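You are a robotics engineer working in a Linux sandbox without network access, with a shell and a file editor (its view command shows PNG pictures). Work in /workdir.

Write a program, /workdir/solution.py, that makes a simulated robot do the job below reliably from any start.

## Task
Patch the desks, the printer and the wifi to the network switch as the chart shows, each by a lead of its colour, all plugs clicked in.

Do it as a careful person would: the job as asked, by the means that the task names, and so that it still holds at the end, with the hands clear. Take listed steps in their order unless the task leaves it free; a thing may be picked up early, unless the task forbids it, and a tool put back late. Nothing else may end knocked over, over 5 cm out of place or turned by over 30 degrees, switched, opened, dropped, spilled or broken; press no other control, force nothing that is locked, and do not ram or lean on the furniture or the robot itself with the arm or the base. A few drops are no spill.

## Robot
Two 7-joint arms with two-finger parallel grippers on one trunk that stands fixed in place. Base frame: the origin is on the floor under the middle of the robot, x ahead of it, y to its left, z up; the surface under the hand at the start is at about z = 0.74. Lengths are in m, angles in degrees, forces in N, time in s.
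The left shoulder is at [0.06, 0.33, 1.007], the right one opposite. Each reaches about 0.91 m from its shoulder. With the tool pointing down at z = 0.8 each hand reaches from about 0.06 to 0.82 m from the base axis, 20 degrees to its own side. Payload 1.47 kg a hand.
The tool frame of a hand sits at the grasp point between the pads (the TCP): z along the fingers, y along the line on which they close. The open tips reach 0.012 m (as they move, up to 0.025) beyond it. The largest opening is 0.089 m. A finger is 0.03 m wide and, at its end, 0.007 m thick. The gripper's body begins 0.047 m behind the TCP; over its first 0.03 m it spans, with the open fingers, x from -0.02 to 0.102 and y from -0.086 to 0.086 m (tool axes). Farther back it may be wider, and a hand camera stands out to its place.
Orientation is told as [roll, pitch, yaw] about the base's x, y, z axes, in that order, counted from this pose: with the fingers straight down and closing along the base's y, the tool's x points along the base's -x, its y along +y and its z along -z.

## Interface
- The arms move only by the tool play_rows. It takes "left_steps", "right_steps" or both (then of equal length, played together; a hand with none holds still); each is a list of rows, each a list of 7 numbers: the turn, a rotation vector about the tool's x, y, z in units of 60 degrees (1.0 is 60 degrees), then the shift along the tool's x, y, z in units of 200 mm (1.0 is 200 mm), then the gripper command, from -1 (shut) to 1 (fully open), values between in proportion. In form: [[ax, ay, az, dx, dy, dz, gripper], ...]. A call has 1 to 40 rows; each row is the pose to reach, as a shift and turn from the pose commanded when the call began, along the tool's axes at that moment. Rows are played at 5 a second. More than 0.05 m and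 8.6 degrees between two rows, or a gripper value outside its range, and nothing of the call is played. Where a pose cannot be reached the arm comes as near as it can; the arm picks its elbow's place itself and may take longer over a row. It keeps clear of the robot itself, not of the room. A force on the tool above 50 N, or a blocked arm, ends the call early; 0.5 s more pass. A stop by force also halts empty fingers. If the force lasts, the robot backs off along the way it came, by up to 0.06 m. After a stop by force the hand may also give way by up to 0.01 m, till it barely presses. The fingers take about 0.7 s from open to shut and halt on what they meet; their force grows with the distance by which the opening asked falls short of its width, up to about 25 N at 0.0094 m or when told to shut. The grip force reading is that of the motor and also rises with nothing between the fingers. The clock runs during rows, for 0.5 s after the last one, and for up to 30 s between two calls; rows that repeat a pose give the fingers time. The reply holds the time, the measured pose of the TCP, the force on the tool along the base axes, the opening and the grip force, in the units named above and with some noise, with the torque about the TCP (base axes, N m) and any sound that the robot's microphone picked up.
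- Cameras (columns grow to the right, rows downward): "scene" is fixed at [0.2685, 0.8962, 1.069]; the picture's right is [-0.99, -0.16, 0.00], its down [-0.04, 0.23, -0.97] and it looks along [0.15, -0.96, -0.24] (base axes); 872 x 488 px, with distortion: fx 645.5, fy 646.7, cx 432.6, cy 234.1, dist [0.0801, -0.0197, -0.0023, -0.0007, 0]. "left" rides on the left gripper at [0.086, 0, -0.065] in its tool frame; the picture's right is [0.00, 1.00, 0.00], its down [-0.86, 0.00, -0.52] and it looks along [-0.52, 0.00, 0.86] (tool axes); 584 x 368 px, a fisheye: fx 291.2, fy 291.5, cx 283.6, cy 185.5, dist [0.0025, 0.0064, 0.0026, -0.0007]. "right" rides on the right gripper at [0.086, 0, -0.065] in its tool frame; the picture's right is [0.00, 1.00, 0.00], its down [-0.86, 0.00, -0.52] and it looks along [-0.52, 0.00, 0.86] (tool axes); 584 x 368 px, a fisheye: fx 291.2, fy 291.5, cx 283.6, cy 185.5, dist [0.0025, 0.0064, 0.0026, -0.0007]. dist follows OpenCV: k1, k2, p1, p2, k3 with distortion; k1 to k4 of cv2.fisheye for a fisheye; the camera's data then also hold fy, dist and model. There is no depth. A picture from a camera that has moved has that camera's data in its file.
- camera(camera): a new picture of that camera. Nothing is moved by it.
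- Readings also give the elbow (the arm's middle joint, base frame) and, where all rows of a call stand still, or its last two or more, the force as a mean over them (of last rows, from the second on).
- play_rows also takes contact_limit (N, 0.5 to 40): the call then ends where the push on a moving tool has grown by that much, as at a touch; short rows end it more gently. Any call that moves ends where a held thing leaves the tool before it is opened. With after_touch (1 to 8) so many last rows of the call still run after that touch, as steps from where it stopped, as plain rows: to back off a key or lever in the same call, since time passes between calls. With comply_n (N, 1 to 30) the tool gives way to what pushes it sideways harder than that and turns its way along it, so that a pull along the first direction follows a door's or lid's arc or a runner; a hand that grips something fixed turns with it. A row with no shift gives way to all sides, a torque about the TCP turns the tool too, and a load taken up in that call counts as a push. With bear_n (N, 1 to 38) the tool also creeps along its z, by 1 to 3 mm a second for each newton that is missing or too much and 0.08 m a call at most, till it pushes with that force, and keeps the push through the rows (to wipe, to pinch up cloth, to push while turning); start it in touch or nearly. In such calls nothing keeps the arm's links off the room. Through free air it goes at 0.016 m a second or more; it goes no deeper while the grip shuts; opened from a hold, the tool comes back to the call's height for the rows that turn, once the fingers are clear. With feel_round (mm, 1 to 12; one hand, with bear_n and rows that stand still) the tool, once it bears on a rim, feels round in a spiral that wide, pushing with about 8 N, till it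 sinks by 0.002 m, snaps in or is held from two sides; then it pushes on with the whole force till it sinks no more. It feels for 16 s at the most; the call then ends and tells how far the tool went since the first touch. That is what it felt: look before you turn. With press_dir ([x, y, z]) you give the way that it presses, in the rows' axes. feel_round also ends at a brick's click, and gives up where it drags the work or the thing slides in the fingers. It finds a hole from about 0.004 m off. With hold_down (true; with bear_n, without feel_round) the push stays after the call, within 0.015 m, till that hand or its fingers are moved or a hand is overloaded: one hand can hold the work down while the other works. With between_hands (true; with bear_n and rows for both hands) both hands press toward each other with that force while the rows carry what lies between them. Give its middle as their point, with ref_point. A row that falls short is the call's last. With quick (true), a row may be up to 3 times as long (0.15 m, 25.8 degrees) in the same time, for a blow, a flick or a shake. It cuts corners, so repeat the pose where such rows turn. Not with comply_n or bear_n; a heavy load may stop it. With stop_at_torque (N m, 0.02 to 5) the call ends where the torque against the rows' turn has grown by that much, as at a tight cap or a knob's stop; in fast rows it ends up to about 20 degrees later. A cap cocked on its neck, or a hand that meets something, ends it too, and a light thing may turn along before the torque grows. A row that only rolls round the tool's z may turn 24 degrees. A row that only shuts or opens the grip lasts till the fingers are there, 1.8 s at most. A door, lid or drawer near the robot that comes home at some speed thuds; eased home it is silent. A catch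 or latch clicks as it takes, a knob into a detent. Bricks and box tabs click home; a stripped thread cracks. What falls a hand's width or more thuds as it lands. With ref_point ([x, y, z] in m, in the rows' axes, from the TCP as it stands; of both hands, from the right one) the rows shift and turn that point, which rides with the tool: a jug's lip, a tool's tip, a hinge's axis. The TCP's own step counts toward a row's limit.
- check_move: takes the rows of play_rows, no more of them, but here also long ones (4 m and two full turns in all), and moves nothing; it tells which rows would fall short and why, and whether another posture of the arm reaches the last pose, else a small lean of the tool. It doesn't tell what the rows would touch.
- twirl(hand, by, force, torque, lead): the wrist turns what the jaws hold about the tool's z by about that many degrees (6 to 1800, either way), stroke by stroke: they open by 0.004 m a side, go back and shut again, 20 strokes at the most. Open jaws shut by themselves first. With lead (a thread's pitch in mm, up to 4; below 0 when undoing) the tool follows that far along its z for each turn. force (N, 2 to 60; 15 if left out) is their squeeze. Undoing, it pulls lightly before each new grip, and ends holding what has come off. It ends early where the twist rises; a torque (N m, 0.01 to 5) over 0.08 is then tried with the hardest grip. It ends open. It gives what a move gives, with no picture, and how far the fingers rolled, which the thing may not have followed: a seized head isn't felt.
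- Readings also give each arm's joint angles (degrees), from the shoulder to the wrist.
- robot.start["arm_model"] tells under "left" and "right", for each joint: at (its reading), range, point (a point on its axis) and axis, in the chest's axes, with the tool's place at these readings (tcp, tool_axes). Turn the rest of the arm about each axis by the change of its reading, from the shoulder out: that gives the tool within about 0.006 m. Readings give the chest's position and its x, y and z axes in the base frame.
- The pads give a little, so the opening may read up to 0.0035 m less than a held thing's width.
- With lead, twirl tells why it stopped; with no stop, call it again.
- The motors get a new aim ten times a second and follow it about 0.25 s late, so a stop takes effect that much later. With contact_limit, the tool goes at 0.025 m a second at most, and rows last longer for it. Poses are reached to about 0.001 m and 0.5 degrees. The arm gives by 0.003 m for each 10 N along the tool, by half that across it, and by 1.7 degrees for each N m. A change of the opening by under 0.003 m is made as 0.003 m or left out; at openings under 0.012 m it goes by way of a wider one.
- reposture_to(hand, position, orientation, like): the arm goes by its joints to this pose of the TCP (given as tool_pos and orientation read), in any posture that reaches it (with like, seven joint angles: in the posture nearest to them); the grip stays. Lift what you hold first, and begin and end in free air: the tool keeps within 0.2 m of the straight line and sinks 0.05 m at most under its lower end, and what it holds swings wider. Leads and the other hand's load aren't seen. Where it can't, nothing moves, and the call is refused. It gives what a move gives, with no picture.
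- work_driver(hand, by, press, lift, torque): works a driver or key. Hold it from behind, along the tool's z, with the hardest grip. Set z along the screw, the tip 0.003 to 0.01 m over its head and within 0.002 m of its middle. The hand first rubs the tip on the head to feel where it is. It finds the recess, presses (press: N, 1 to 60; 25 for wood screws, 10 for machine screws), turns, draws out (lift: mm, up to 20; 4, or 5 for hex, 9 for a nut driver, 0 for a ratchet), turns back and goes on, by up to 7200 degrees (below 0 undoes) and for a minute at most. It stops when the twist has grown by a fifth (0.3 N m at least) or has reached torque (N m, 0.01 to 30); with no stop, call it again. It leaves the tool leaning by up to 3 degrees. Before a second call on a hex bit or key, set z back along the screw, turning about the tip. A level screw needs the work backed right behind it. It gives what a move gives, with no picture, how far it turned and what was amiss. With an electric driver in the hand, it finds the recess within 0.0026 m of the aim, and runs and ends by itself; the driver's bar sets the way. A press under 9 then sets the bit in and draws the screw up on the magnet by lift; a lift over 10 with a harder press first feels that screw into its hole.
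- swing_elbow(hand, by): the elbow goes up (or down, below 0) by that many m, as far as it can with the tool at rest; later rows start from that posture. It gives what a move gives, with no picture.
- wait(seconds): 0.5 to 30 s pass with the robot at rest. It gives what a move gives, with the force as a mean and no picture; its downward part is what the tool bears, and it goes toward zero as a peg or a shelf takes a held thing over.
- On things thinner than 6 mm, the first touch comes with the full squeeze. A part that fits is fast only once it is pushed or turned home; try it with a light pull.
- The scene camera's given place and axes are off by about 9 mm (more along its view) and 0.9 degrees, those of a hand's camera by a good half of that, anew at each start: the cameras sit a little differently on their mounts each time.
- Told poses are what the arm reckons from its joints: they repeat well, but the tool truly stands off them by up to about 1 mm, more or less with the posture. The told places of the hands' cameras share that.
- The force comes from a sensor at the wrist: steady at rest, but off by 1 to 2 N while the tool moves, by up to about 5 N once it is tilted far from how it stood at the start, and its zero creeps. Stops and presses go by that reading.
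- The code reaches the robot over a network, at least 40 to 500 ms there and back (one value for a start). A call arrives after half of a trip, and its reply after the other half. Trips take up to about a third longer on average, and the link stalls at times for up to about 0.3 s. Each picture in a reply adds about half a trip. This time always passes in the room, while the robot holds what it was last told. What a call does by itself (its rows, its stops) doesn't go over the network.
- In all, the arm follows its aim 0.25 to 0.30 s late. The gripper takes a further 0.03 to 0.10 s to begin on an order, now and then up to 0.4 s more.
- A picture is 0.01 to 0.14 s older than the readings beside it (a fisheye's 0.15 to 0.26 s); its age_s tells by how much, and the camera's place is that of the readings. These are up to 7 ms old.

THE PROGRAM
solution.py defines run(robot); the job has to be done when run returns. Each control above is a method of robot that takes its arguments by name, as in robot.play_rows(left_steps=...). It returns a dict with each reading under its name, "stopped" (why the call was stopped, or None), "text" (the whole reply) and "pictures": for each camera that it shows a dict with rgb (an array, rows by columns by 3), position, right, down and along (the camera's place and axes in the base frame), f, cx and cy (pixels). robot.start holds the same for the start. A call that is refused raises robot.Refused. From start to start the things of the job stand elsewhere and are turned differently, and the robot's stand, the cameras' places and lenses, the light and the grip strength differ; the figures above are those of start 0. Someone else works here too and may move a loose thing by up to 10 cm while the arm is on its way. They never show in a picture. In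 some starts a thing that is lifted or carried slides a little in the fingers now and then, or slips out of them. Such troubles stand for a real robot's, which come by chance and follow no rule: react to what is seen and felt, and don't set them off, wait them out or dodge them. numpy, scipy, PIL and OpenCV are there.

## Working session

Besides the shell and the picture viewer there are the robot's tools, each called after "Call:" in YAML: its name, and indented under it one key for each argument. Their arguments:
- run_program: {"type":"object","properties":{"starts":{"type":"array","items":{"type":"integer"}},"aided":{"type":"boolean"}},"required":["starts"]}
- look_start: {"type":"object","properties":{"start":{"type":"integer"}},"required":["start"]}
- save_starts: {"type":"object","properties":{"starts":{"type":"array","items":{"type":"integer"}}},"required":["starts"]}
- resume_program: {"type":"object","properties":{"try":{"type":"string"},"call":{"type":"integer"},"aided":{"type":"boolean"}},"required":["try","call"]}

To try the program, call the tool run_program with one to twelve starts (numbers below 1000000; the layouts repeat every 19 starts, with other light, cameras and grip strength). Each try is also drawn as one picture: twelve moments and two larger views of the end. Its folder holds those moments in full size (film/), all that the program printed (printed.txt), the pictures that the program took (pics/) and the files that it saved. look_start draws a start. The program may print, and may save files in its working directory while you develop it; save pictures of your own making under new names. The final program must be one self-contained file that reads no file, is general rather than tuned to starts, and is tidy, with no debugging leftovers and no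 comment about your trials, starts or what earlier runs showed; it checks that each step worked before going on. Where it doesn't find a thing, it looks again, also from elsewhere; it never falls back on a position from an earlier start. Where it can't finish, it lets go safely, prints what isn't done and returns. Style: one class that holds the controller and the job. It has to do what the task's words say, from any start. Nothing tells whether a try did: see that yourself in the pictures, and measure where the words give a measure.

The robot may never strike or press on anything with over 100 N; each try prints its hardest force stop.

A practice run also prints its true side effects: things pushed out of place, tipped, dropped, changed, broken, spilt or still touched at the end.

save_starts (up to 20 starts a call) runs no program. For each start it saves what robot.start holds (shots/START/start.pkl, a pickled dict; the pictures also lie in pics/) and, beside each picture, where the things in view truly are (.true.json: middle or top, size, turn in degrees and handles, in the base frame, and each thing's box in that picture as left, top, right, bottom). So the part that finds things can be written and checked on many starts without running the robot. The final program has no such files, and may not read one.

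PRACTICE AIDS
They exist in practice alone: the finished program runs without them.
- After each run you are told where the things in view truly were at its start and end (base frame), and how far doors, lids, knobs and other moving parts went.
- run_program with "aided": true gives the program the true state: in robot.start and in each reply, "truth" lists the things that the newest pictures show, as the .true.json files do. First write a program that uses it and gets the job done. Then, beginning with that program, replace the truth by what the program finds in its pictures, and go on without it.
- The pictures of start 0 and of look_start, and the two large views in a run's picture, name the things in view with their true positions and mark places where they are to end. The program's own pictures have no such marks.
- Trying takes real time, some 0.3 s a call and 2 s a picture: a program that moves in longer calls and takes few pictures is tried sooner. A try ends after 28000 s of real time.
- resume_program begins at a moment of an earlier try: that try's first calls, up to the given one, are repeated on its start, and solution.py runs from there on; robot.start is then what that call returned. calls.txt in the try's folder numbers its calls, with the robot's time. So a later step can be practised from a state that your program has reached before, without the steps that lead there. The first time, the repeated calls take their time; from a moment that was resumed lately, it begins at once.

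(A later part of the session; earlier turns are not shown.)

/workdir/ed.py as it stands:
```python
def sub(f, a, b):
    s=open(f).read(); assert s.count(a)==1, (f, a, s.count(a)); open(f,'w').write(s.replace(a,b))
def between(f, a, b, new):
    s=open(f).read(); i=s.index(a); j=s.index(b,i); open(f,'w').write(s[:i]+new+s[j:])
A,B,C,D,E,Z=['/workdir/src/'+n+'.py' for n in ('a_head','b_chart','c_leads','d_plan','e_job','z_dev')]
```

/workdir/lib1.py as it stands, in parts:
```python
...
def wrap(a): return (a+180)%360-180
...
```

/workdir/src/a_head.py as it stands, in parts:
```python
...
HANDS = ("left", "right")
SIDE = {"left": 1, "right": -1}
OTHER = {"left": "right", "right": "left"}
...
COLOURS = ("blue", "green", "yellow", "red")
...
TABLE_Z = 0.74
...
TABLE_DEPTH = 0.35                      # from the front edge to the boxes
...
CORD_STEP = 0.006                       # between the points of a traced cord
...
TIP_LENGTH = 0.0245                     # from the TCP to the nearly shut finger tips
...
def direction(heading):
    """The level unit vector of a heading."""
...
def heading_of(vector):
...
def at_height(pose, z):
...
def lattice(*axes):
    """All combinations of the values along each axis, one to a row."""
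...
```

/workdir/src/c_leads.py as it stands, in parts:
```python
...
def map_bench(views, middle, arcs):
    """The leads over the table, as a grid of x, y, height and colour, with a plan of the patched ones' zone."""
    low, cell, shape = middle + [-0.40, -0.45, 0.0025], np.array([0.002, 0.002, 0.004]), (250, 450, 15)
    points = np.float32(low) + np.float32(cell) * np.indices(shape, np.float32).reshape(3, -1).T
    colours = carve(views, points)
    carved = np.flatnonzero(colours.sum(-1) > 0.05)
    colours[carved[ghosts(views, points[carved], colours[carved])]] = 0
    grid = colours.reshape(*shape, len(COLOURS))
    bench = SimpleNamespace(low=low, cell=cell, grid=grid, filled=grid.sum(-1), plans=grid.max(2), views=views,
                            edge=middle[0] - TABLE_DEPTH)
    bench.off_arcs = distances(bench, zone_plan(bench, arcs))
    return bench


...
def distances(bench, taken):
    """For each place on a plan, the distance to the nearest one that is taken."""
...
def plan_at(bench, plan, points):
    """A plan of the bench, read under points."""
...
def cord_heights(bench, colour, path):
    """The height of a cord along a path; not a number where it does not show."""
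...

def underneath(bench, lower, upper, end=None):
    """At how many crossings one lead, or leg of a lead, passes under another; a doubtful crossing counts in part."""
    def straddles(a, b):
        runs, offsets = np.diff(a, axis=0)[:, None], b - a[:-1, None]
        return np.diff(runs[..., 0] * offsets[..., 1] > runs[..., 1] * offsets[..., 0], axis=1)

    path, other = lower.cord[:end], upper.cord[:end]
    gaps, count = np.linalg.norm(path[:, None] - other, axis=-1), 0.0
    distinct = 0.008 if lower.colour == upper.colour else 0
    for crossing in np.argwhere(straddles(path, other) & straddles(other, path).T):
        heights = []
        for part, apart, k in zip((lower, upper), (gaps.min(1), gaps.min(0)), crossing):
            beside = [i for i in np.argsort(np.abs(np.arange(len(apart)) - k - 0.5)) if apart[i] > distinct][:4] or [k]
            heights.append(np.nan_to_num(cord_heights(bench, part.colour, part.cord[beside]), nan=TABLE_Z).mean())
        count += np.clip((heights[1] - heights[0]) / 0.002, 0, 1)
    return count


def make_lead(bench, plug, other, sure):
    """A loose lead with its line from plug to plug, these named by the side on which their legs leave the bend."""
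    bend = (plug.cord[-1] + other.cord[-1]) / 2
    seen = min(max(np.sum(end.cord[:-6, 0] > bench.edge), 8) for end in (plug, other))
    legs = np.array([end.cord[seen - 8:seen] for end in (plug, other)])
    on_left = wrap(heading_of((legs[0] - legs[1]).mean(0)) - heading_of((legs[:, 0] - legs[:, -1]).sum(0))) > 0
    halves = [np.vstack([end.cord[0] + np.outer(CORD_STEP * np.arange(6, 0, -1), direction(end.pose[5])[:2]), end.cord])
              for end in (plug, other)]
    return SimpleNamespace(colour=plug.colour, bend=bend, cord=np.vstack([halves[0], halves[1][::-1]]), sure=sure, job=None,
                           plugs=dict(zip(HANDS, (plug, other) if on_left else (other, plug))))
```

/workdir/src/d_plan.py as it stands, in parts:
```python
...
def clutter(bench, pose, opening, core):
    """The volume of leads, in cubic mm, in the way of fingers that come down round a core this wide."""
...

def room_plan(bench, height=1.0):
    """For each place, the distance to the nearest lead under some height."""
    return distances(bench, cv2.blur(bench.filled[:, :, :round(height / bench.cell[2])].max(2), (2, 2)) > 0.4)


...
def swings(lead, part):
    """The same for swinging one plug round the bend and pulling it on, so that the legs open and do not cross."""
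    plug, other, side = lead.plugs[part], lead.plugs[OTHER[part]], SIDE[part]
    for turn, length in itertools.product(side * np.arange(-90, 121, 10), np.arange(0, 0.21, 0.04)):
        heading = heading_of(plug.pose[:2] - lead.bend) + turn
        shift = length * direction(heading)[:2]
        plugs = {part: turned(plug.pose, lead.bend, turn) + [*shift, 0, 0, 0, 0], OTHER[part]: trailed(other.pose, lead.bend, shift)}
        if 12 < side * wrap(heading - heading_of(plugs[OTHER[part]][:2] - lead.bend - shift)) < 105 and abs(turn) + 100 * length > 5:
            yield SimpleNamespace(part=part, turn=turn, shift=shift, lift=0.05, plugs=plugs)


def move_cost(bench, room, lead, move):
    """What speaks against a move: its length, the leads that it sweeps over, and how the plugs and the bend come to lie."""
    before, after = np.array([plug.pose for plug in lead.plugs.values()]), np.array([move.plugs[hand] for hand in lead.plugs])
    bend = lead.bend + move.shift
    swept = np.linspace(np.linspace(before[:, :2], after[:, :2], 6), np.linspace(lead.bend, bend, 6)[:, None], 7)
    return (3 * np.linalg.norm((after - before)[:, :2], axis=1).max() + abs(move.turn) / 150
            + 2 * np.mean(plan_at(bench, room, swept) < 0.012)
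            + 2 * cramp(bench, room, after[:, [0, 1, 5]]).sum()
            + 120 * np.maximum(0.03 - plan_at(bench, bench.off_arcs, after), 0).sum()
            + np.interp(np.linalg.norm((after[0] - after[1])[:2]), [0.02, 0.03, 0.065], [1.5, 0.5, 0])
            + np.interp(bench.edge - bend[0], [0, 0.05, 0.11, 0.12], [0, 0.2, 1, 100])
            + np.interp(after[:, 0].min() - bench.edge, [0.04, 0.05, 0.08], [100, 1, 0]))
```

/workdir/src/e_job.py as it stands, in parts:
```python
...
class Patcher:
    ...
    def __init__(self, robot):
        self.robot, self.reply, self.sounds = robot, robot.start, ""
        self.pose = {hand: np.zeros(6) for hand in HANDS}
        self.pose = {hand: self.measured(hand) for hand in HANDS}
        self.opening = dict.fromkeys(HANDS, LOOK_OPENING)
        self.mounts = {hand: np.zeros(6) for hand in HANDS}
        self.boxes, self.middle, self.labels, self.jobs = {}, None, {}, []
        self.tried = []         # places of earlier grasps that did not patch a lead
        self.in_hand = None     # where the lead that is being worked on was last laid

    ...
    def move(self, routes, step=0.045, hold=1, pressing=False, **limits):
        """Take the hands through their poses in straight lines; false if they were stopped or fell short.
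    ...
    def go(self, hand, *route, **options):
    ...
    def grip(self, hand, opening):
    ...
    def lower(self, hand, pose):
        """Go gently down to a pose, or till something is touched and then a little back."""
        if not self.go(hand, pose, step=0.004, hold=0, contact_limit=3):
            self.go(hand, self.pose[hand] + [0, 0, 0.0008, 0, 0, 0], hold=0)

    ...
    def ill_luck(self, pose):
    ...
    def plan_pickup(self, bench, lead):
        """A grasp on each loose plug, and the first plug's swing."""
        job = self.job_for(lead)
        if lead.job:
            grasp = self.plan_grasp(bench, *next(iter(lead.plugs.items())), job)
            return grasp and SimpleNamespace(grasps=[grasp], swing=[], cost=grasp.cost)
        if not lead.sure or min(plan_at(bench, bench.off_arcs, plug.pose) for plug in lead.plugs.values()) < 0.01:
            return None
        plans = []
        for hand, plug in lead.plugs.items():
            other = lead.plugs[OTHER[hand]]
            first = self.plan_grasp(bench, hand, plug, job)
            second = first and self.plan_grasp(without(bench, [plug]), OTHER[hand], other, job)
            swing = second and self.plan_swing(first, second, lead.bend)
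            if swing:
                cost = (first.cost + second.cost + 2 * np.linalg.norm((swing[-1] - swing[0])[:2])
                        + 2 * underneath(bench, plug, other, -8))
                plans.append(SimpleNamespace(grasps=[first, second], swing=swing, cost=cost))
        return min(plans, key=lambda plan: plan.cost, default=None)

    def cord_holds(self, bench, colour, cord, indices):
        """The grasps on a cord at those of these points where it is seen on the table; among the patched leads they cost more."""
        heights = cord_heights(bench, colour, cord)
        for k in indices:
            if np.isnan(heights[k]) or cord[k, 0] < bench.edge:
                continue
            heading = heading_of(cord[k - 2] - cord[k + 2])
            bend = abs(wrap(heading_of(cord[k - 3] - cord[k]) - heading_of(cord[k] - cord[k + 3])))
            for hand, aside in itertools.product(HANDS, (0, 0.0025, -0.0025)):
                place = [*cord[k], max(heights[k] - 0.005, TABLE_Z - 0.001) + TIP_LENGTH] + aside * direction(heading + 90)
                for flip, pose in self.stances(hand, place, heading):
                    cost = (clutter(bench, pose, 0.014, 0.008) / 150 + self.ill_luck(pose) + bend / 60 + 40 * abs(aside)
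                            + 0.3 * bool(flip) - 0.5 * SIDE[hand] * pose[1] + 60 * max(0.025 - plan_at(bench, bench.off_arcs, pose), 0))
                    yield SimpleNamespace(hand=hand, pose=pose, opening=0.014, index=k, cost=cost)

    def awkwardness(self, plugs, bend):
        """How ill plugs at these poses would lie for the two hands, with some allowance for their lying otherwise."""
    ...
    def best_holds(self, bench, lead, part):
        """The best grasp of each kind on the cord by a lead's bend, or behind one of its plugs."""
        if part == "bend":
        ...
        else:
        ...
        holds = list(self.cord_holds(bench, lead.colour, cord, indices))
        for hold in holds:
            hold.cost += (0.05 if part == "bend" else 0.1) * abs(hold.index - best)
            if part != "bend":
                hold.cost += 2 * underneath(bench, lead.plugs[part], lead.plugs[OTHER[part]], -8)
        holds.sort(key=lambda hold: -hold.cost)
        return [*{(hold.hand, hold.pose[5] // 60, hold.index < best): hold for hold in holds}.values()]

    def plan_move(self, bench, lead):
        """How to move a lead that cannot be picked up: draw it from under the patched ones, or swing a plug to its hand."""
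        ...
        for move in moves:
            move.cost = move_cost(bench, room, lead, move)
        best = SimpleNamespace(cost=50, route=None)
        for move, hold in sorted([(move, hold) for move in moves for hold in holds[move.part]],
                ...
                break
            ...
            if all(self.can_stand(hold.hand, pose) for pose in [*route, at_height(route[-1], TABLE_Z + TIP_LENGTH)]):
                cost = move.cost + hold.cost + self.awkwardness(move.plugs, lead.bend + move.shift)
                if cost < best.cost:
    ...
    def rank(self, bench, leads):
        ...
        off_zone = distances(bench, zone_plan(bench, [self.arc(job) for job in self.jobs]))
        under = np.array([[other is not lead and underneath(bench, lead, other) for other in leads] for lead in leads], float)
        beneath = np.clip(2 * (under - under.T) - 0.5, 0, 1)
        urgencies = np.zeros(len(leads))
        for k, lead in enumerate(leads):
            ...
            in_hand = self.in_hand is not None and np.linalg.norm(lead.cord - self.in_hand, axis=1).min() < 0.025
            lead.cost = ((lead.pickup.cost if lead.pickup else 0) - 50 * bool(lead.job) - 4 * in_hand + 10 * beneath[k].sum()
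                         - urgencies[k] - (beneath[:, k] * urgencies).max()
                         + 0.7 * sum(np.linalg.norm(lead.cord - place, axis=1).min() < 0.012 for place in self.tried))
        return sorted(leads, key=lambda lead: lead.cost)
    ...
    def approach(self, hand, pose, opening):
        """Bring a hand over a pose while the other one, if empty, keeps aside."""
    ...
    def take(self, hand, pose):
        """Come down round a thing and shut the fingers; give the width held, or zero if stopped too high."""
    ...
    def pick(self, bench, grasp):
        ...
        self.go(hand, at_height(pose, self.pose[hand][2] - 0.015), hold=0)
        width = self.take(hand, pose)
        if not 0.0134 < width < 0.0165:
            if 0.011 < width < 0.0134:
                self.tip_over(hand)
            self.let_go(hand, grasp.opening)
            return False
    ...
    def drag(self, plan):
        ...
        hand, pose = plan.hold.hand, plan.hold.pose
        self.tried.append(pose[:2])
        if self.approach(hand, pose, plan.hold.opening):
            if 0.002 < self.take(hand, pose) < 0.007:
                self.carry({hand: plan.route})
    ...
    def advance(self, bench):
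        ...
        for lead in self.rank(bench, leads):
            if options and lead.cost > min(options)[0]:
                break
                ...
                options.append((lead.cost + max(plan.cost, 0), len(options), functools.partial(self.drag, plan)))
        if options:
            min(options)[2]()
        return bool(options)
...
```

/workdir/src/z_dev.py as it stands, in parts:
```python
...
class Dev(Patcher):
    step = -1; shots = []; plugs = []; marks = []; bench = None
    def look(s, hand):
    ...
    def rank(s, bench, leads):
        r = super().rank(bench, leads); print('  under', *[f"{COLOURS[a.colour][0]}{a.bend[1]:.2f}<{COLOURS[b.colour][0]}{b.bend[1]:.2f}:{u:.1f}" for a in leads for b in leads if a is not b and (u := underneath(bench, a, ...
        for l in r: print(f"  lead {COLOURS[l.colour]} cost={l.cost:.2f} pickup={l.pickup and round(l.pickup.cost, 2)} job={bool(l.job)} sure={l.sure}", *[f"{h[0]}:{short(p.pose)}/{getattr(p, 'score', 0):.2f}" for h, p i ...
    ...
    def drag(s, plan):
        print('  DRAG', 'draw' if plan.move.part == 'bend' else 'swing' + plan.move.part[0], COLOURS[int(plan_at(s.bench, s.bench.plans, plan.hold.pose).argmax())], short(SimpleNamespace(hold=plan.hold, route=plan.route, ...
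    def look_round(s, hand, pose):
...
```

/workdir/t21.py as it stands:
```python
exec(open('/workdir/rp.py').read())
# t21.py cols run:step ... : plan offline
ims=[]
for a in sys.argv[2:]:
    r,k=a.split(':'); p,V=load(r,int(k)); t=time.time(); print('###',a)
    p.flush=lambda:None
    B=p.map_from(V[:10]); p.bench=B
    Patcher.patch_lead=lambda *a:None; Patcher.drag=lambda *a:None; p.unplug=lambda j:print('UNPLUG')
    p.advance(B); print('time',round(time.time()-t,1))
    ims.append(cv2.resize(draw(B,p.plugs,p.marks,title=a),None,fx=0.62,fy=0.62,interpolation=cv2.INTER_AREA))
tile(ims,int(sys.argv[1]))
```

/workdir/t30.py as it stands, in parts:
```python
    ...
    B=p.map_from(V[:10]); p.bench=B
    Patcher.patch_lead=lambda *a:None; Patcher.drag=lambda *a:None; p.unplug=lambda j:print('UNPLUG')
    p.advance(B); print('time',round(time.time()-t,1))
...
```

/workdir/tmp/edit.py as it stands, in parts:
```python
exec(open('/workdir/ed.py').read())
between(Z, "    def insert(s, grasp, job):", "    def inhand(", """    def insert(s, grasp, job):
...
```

View /workdir/tmp/a.png

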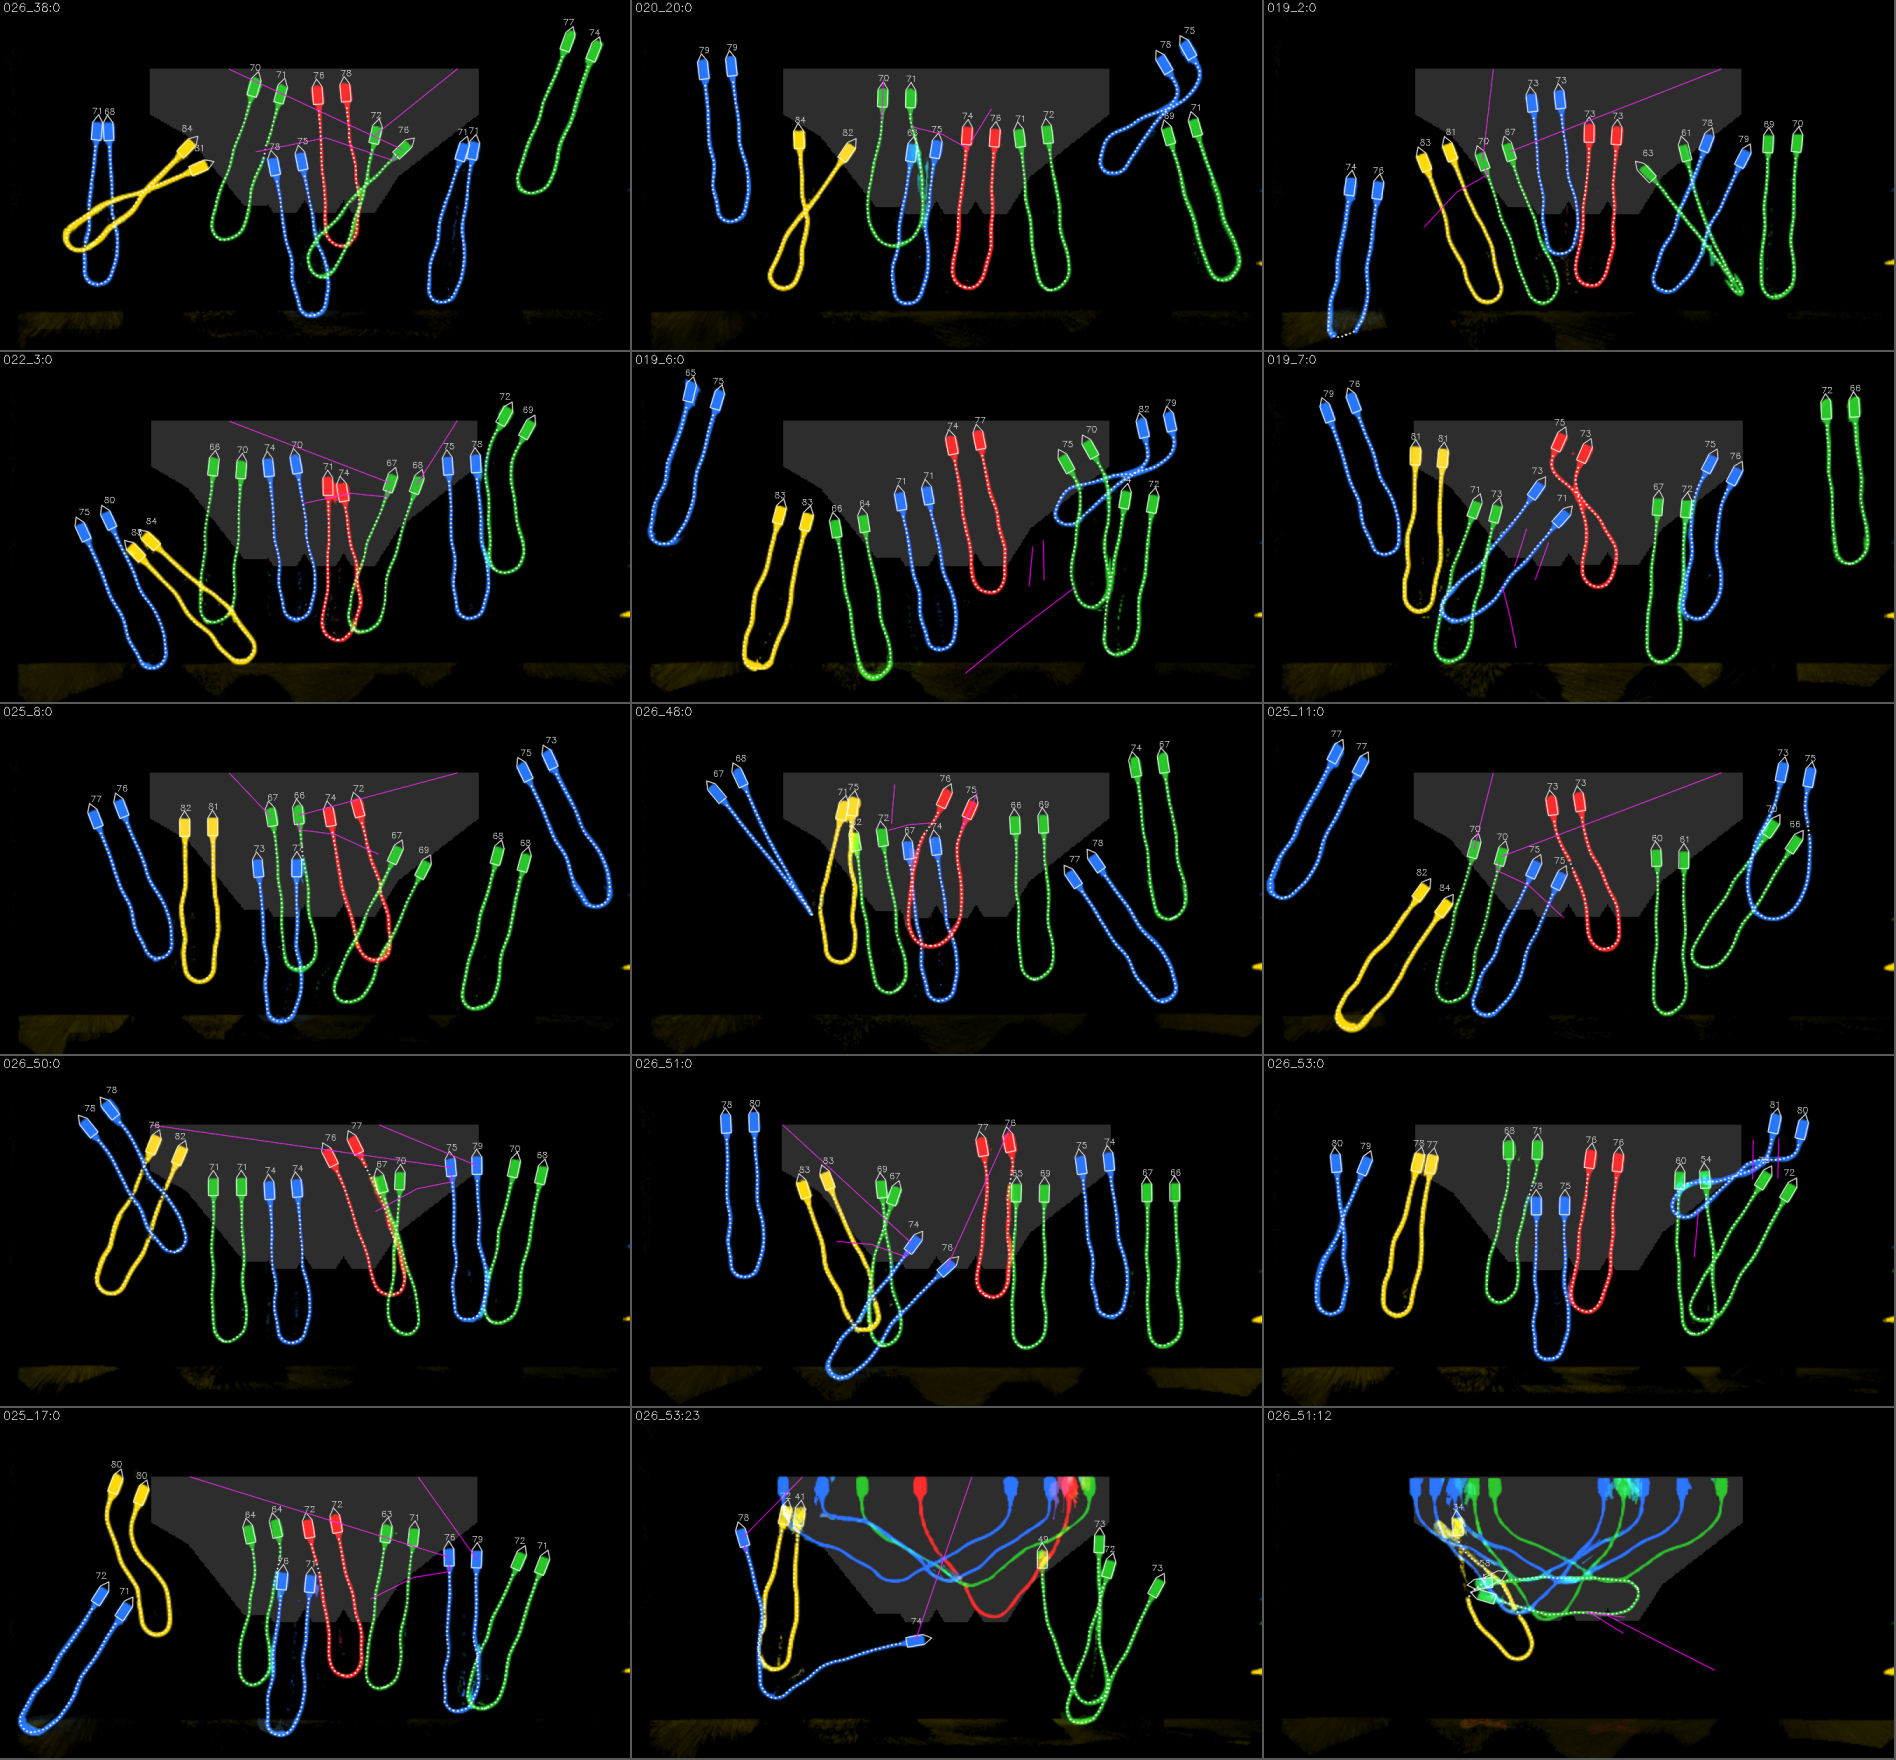

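```bash
cd /workdir
python3 sm.py 020_22:0:9 020_27:0:7 020_36:0:8 | cut -c1-130; python3 mp.py 4 0.52 020_22:1-8 020_27:1-4 020_36:0-3
```

```text
##### 020_22
0 s0 PATCHG4 L(0.56,-0.06,z6,h-20) w14.4 fp(0.54,-0.09,h-23) R(0.54,-0.09,z8,h-23) w14.4 ok ok
1 s2 drawB rk43(0.39,-0.15)>(0.32,-0.12,-174)c1.2 w4.4
2 s2 PATCHB0 R(0.51,-0.12,z6,h-6) w14.4 fp(0.46,-0.16,h-15) L(0.46,-0.16,z6,h-15) w14.4 ok ok
3 s4 drawR rk45(0.47,-0.06)>(0.36,-0.21,-133)c2.1 w4.4 THUD
4 s4 PATCHR7 L(0.46,-0.07,z6,h57) w14.4 fp(0.53,-0.14,h36) RF(0.53,-0.14,z7,h36) w14.9 ok ok
5 s6 drawB rk43(0.41,0.06)>(0.35,-0.18,-150)c2.4 w4.4
6 s6 drawB rk43(0.35,-0.18)>(0.34,-0.02,-212)c1.3 w4.4
7 s6 PATCHB2 R(0.47,-0.15,z6,h-35) w14.9 fp(0.49,-0.12,h-27) L(0.49,-0.12,z7,h-27) w14.4 ok ok
8 s8 shiftY lk3(0.45,0.25)>(0.47,0.23,37)c0.4 w4.4
##### 020_27
0 s0 PATCHG4 L(0.43,-0.02,z7,h-26) w14.4 fp(0.41,-0.05,h-26) R(0.41,-0.05,z6,h-26) w14.9 ok ok
1 s2 drawR lk31(0.31,0.07)>(0.21,0.06,-18)c1.6 w4.0
2 s2 PATCHR7 L(0.41,-0.01,z6,h-16) w14.4 fp(0.38,-0.05,h-34) R(0.38,-0.05,z6,h-34) w14.4 ok ok
3 s4 PATCHG3 L(0.41,-0.16,z7,h-6) w14.4 fp(0.41,-0.19,h-14) R(0.41,-0.19,z7,h-14) w14.4 ok ok
4 s6 drawY rk51(0.33,0.24)>(0.27,0.11,-135)c4.5 w4.3
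5 s6 PATCHY6 R(0.38,0.21,z6,h39) w14.4 fp(0.35,0.23,h43) L(0.35,0.23,z7,h43) w14.4 ok ok
6 s8 miss:g drawB rk23(0.41,-0.27)>(0.28,-0.21,-11)c1.0 w4.3
##### 020_36
0 s0 SHORT SHORT PATCHB2 L(0.58,-0.09,z6,h1) w14.3 fp(0.58,-0.13,h-3) R(0.58,-0.13,z6,h-3) w14.3 ok ok
1 s2 SHORT drawG lk45(0.44,0.21)>(0.41,0.36,126)c3.0 w4.6
2 s2 SHORT PATCHG4 LF(0.51,0.21,z6,h-42) w14.3 fp(0.49,0.19,h-48) R(0.49,0.19,z6,h-48) w14.7 ok ok
3 s4 SHORT drawY lk25(0.52,0.31)>(0.41,0.06,75)c3.3 w4.6
4 s4 SHORT shiftY lk3(0.41,0.21)>(0.36,0.21,67)c0.9 w4.6
5 s4 miss:b SHORT SHORT SHORT SHORT drawB lk57(0.62,0.23)>(0.40,0.28,131)c6.6 SHORT
6 s4 SHORT SHORT SHORT SHORT SHORT PATCHY6 R(0.45,0.21,z7,h40) w14.3 fp(0.38,0.24,h56) L(0.38,0.24,z6,h56) w14.3 ok ok
7 s6 miss:g SHORT SHORT drawB lk47(0.38,0.12)>(0.38,0.32,114)c2.3 w4.6
```

View /workdir/tmp/a.png

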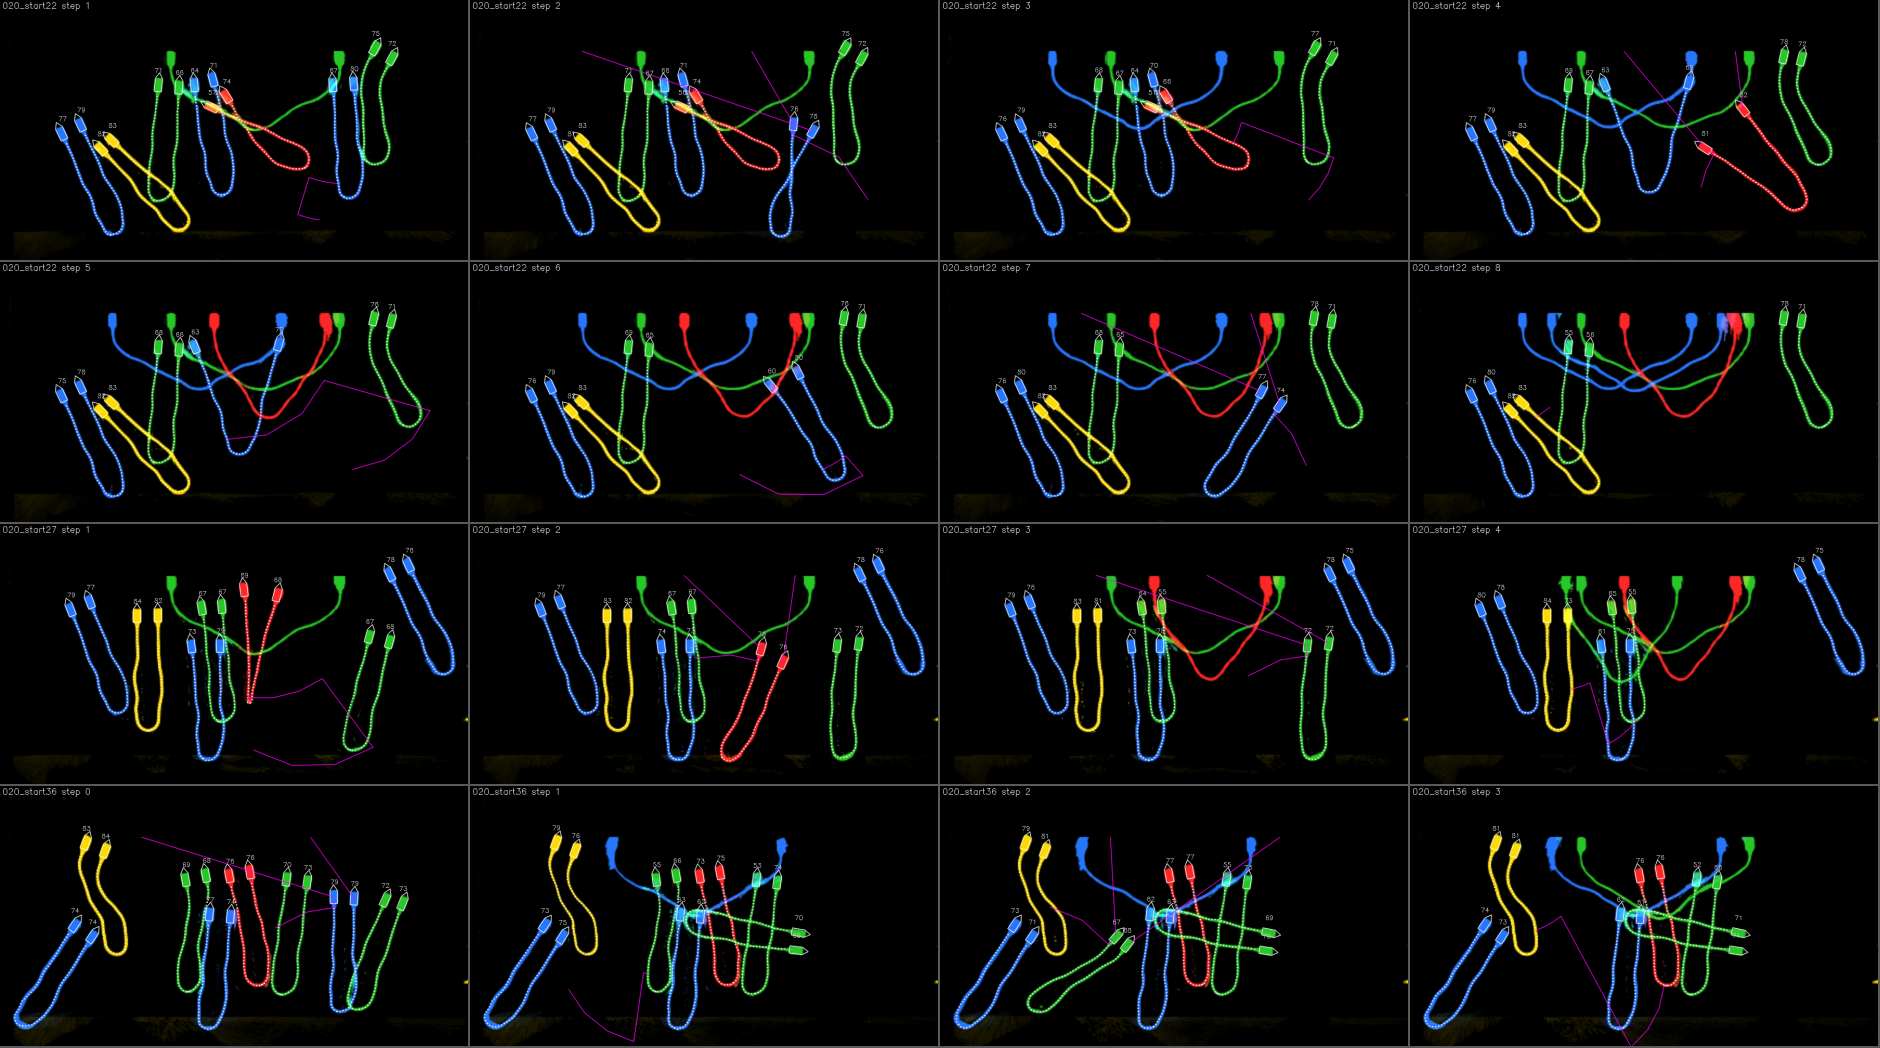

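```bash
cd /workdir && python3 - <<'E'
exec(open('/workdir/ed.py').read())
between(C,'def underneath(bench, lower, upper, end=None):','def make_lead','''def crossing_places(path, other):
    """The pairs of indices at which two paths cross, in order along the first."""
    def straddles(a, b):
        runs, offsets = np.diff(a, axis=0)[:, None], b - a[:-1, None]
        return np.diff(runs[..., 0] * offsets[..., 1] > runs[..., 1] * offsets[..., 0], axis=1)

    return np.argwhere(straddles(path, other) & straddles(other, path).T)


def crossings(bench, lead, other, end=None):
    """Where two leads, or two legs, clearly cross: the index along each, and whether the first is the lower."""
    gaps = np.linalg.norm(lead.cord[:end, None] - other.cord[:end], axis=-1)
    distinct = 0.008 if lead.colour == other.colour else 0
    found = []
    for place in crossing_places(lead.cord[:end], other.cord[:end]):
        heights = []
        for part, apart, k in zip((lead, other), (gaps.min(1), gaps.min(0)), place):
            beside = [i for i in np.argsort(np.abs(np.arange(len(apart)) - k - 0.5)) if apart[i] > distinct][:4] or [k]
            heights.append(np.nan_to_num(cord_heights(bench, part.colour, part.cord[beside]), nan=TABLE_Z).mean())
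        if abs(heights[0] - heights[1]) > 0.0012:
            found.append((*place, heights[0] < heights[1]))
    return found


def underneath(crossed):
    return sum(lower for _, _, lower in crossed)


def essential(crossed):
    """The crossings but for those where a cord runs along another, over it and back."""
    kept = []
    for i, j, lower in crossed:
        if kept and kept[-1][2] == lower and abs(i - kept[-1][0] - abs(j - kept[-1][1])) <= 3:
            kept.pop()
        else:
            kept.append((i, j, lower))
    return kept


def weave(crossed):
    """By how many crossings two leads are woven together; by none if one can be lifted off the other."""
    kept = essential(crossed)
    return len(kept) if 0 < underneath(kept) < len(kept) else 0


''')
between(C,'''    halves = [np.vstack([end.cord[0]''','''plugs=dict(zip(HANDS, (plug, other) if''','''    ends = (plug, other) if on_left else (other, plug)
    left, right = (np.vstack([end.cord[0] + np.outer(CORD_STEP * np.arange(6, 0, -1), direction(end.pose[5])[:2]), end.cord])
                   for end in ends)
    return SimpleNamespace(colour=plug.colour, bend=bend, cord=np.vstack([left, right[::-1]]), sure=sure, job=None,
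                           ''')
sub(C,'plugs=dict(zip(HANDS, (plug, other) if on_left else (other, plug))))','plugs=dict(zip(HANDS, ends)))')
sub(C,'"""A loose lead with its line from plug to plug, these named by the side on which their legs leave the bend."""','"""A loose lead and its line from the left plug to the right one, named by the side on which they leave the bend."""')
sub(D,'''def room_plan(bench, height=1.0):
    """For each place, the distance to the nearest lead under some height."""
    return distances(bench, cv2.blur(bench.filled[:, :, :round(height / bench.cell[2])].max(2), (2, 2)) > 0.4)''','''def room_plan(bench):
    """For each place, the distance to the nearest lead."""
    return distances(bench, cv2.blur(bench.filled.max(2), (2, 2)) > 0.4)''')
sub(D,'''    for turn, length in itertools.product(side * np.arange(-90, 121, 10), np.arange(0, 0.21, 0.04)):''','''    for turn, length in np.vstack([lattice(np.arange(-90, 121, 3), [0]), lattice(np.arange(-90, 121, 10), np.arange(0.04, 0.21, 0.04))]):
        turn *= side''')
sub(D,'''        if 12 < side * wrap(heading - heading_of(plugs[OTHER[part]][:2] - lead.bend - shift)) < 105 and abs(turn) + 100 * length > 5:
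            yield SimpleNamespace(part=part, turn=turn, shift=shift, lift=0.05, plugs=plugs)
''','''        spread = side * wrap(heading - heading_of(plugs[OTHER[part]][:2] - lead.bend - shift))
        if (-45 if lead.woven else 12) < spread < 105 and abs(turn) + 100 * length > 7:
            yield SimpleNamespace(part=part, turn=turn, shift=shift, lift=0.05, plugs=plugs)


def weave_after(lead, move):
    """By how many crossings a lead stays woven with others, if a swung leg comes to lie on top of all."""
    if move.part == "bend" or move.shift.any():
        return lead.woven
    way = SIDE[move.part]
    cord, pose = lead.cord[::way], move.plugs[move.part]
    met = [(other, [(i if way > 0 else len(cord) - 2 - i, j, lower) for i, j, lower in crossed[::way]]) for other, crossed in lead.crossed]
    free = min([len(cord) // 2, *(i for _, crossed in met for i, _, lower in crossed if lower)])
    if free < 24:
        return lead.woven
    leg = np.linspace(pose[:2] + 0.014 * direction(pose[5])[:2], cord[free], free + 1)
    return sum(weave([(i, j, False) for i, j in crossing_places(leg, other.cord)] + [place for place in crossed if place[0] >= free])
               for other, crossed in met)
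''')
sub(D,'"""The same for swinging one plug round the bend and pulling it on, so that the legs open and do not cross."""','"""The same for swinging one plug round the bend and pulling it on; the legs may cross only to undo a weave."""')
sub(D,'''            + 2 * np.mean(plan_at(bench, room, swept) < 0.012)
''','''            + 2 * swept.mean() + 5 * swept[-1].mean() * (not lead.sure)
''')
sub(D,'''    swept = np.linspace(np.linspace(before[:, :2], after[:, :2], 6), np.linspace(lead.bend, bend, 6)[:, None], 7)
''','''    legs = np.linspace(np.linspace(before[:, :2], lead.bend, 7), np.linspace(after[:, :2], bend, 7), 6)
    swept = plan_at(bench, room, legs) < 0.012
''')
sub(D,'''            + np.interp(after[:, 0].min() - bench.edge, [0.04, 0.05, 0.08], [100, 1, 0]))''','''            + np.interp(after[:, 0].min() - bench.edge, [0.04, 0.05, 0.08], [100, 1, 0])
            + np.interp(bench.end - legs[-1, ..., 1].max(), [0, 0.04], [4, 0]))''')
sub(C,'edge=middle[0] - TABLE_DEPTH)','edge=middle[0] - TABLE_DEPTH, end=middle[1] + TABLE_END)')
sub(A,'''RACK =''','''TABLE_END = 0.43                        # from the boxes' middle to the left
RACK =''')
sub(E,'underneath(bench, plug, other, -8)','underneath(crossings(bench, plug, other, -8))')
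sub(E,'''        for hold in holds:
            hold.cost += (0.05 if part == "bend" else 0.1) * abs(hold.index - best)
            if part != "bend":
                hold.cost += 2 * underneath(bench, lead.plugs[part], lead.plugs[OTHER[part]], -8)
''','''        pinned = part != "bend" and underneath(crossings(bench, lead.plugs[part], lead.plugs[OTHER[part]], -8))
        for hold in holds:
            hold.cost += (0.05 if part == "bend" else 0.1) * abs(hold.index - best) + 2 * pinned
''')
sub(E,'''            move.cost = move_cost(bench, room, lead, move)
''','''            move.undone = lead.woven and lead.woven - weave_after(lead, move)
            move.cost = move_cost(bench, room, lead, move) - move.undone - 12 * (move.undone > 0)
''')
sub(E,'''                cost = move.cost + hold.cost + self.awkwardness(move.plugs, lead.bend + move.shift)''','''                cost = move.cost + hold.cost + (move.undone <= 0 and self.awkwardness(move.plugs, lead.bend + move.shift))''')
between(E,'''        under = np.array([[other is not lead''','''        urgencies = np.zeros''','''        under = np.zeros((len(leads), len(leads)))
        for k, lead in enumerate(leads):
            met = [crossings(bench, lead, other) if other is not lead else [] for other in leads]
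            weaves = [weave(crossed) if self.patience > 0 else 0 for crossed in met]
            lead.crossed, lead.woven = [pair for pair in zip(leads, met) if pair[1]], sum(weaves)
            under[k] = np.where(weaves, 0, [underneath(essential(crossed)) + 0.3 * underneath(crossed) for crossed in met])
        beneath = np.clip(2 * (under - under.T) - 0.5, 0, 1)
''')
sub(E,'''- 4 * in_hand + 10 * beneath[k].sum()
''','''- 4 * in_hand
                         + 10 * beneath[k].sum() + 6 * bool(lead.woven)
''')
sub(E,'''        self.in_hand = None     # where''','''        self.patience = 6       # how many more swings may be spent on undoing weaves
        self.in_hand = None     # where''')
sub(E,'''        self.tried.append(pose[:2])
        if self.approach(hand, pose, plan.hold.opening):''','''        self.tried.append(pose[:2])
        self.patience -= plan.move.undone > 0
        if self.approach(hand, pose, plan.hold.opening):''')
between(E,'''            if options and lead.cost > min(options)[0]:''','''        if options:
''','''            if options and lead.cost > min(options)[0] and not lead.woven:
                continue
            if lead.pickup:
                options.append((lead.cost, len(options), functools.partial(self.patch_lead, bench, lead, leads)))
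            elif lead.job:
                options.append((lead.cost, len(options), functools.partial(self.unplug, bench, lead.job)))
            if (lead.woven or not lead.pickup) and not lead.job and (plan := self.plan_move(bench, lead)):
                options.append((lead.cost + plan.cost, len(options), functools.partial(self.drag, plan)))
''')
# slow end of a descent
sub(E,'''        if not self.go(hand, pose, step=0.004, hold=0, contact_limit=3):''','''        route = [at_height(pose, min(pose[2] + above, self.pose[hand][2])) for above in (0.008, 0.0055, 0.0035, 0.0017)]
        if not self.go(hand, *route, pose, step=0.004, hold=0, contact_limit=3):''')
# wider opening for cords where there is room
sub(E,'''            for hand, aside in itertools.product(HANDS, (0, 0.0025, -0.0025)):''','''            for hand, (opening, aside) in itertools.product(HANDS, ((0.02, 0), (0.014, 0), (0.014, 0.0025), (0.014, -0.0025))):''')
sub(E,'''clutter(bench, pose, 0.014, 0.008) / 150 + self.ill_luck(pose) + bend / 60 + 40 * abs(aside)''','''clutter(bench, pose, opening, 0.008) / 120 + self.ill_luck(pose) + bend / 60 + 30 * (0.01 - opening / 2 + abs(aside))''')
sub(E,'pose=pose, opening=0.014, index=k','pose=pose, opening=opening, index=k')
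# regrasp
sub(E,'''        width = self.take(hand, pose)
        if not 0.0134''','''        width = self.take(hand, pose)
        if 0.0151 < width < 0.019:      # gripped aslant; a deeper grip sets it straight
            self.grip(hand, width + 0.005)
            width = self.take(hand, at_height(pose, max(pose[2] - 0.003, TABLE_Z + TIP_LENGTH + 0.002)))
        if not 0.0134''')
sub(Z,'''print('  under', *[f"{COLOURS[a.colour][0]}{a.bend[1]:.2f}<{COLOURS[b.colour][0]}{b.bend[1]:.2f}:{u:.1f}" for a in leads for b in leads if a is not b and (u := underneath(bench, a, b)) > 0.1])''','''print('  under', *[f"{COLOURS[a.colour][0]}{a.bend[1]:.2f}/{COLOURS[b.colour][0]}:" + ','.join(f"{i}{'u' if u else 'o'}{j}" for i, j, u in c) + ' WOVEN' * bool(weave(c)) for a in leads for b, c in a.crossed if a.bend[1] > b.bend[1]])''')
sub(Z,"'draw' if plan.move.part == 'bend' else 'swing' + plan.move.part[0]","'draw' if plan.move.part == 'bend' else ('unweave' if plan.move.undone > 0 else 'swing') + plan.move.part[0]")
sub(Z,"step = -1; shots","patience = 6; step = -1; shots")
E
sed -i 's/p.unplug=lambda j:/p.unplug=lambda b,j:/' t30.py t21.py
python3 t30.py 3 0.7 019_2:0 022_3:0 019_7:0 025_8:0 026_51:0 026_53:0 025_17:0 023_34:0 020_36:0 > tmp/o.txt; grep -E "###|under|PATCH|DRAG|time" tmp/o.txt | sed 's/{hold.*) cost/cost/; s/PRED.*//; s/{grasps.*//' | paste - - - -
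```

```text
### 019_2:0	  under b-0.08/g:12o69,19u14,58u23,61o57 WOVEN	  DRAG unweavel green cost=-11.8188} 	time 13.1
### 022_3:0	  under g0.20/y:30u64,48u55 r0.02/g:46u39,59o25 WOVEN	  DRAG unweaver red cost=-11.5165} 	time 15.9
### 019_7:0	  under b0.28/g:22u71,35o23,38o27,48o56 WOVEN	  DRAG unweaver blue cost=-11.4941} 	time 10.8
### 025_8:0	  under b0.16/g:56u42 g0.05/r:10o60,24o31,56u41,61o47 WOVEN	  DRAG unweavel green cost=-11.4261} 	time 10.5
### 026_51:0	  under b0.20/g:11o61,19o27,56u39,65o51 WOVEN b0.20/y:17o51,26o37 y0.15/g:41o34,54u23 WOVEN	  DRAG unweavel blue cost=-11.6878} 	time 12.6
### 026_53:0	  under b-0.06/g:26o81,33o4,40o10,49o75 g-0.06/g:48u45,61o25 WOVEN	  DRAG draw blue cost=3.2802} 	time 11.3
### 025_17:0	  under b-0.10/g:45u38,57o27 WOVEN	  DRAG unweaver blue cost=-11.3478} 	time 14.0
### 023_34:0	  under b-0.06/g:26o79,49o73 b-0.06/g:33o4,40o10	  DRAG draw blue cost=3.4890} 	time 9.8
### 020_36:0	  under b-0.09/g:45u38,57o27 WOVEN	  DRAG unweaver blue cost=-11.4344} 	time 13.2
```

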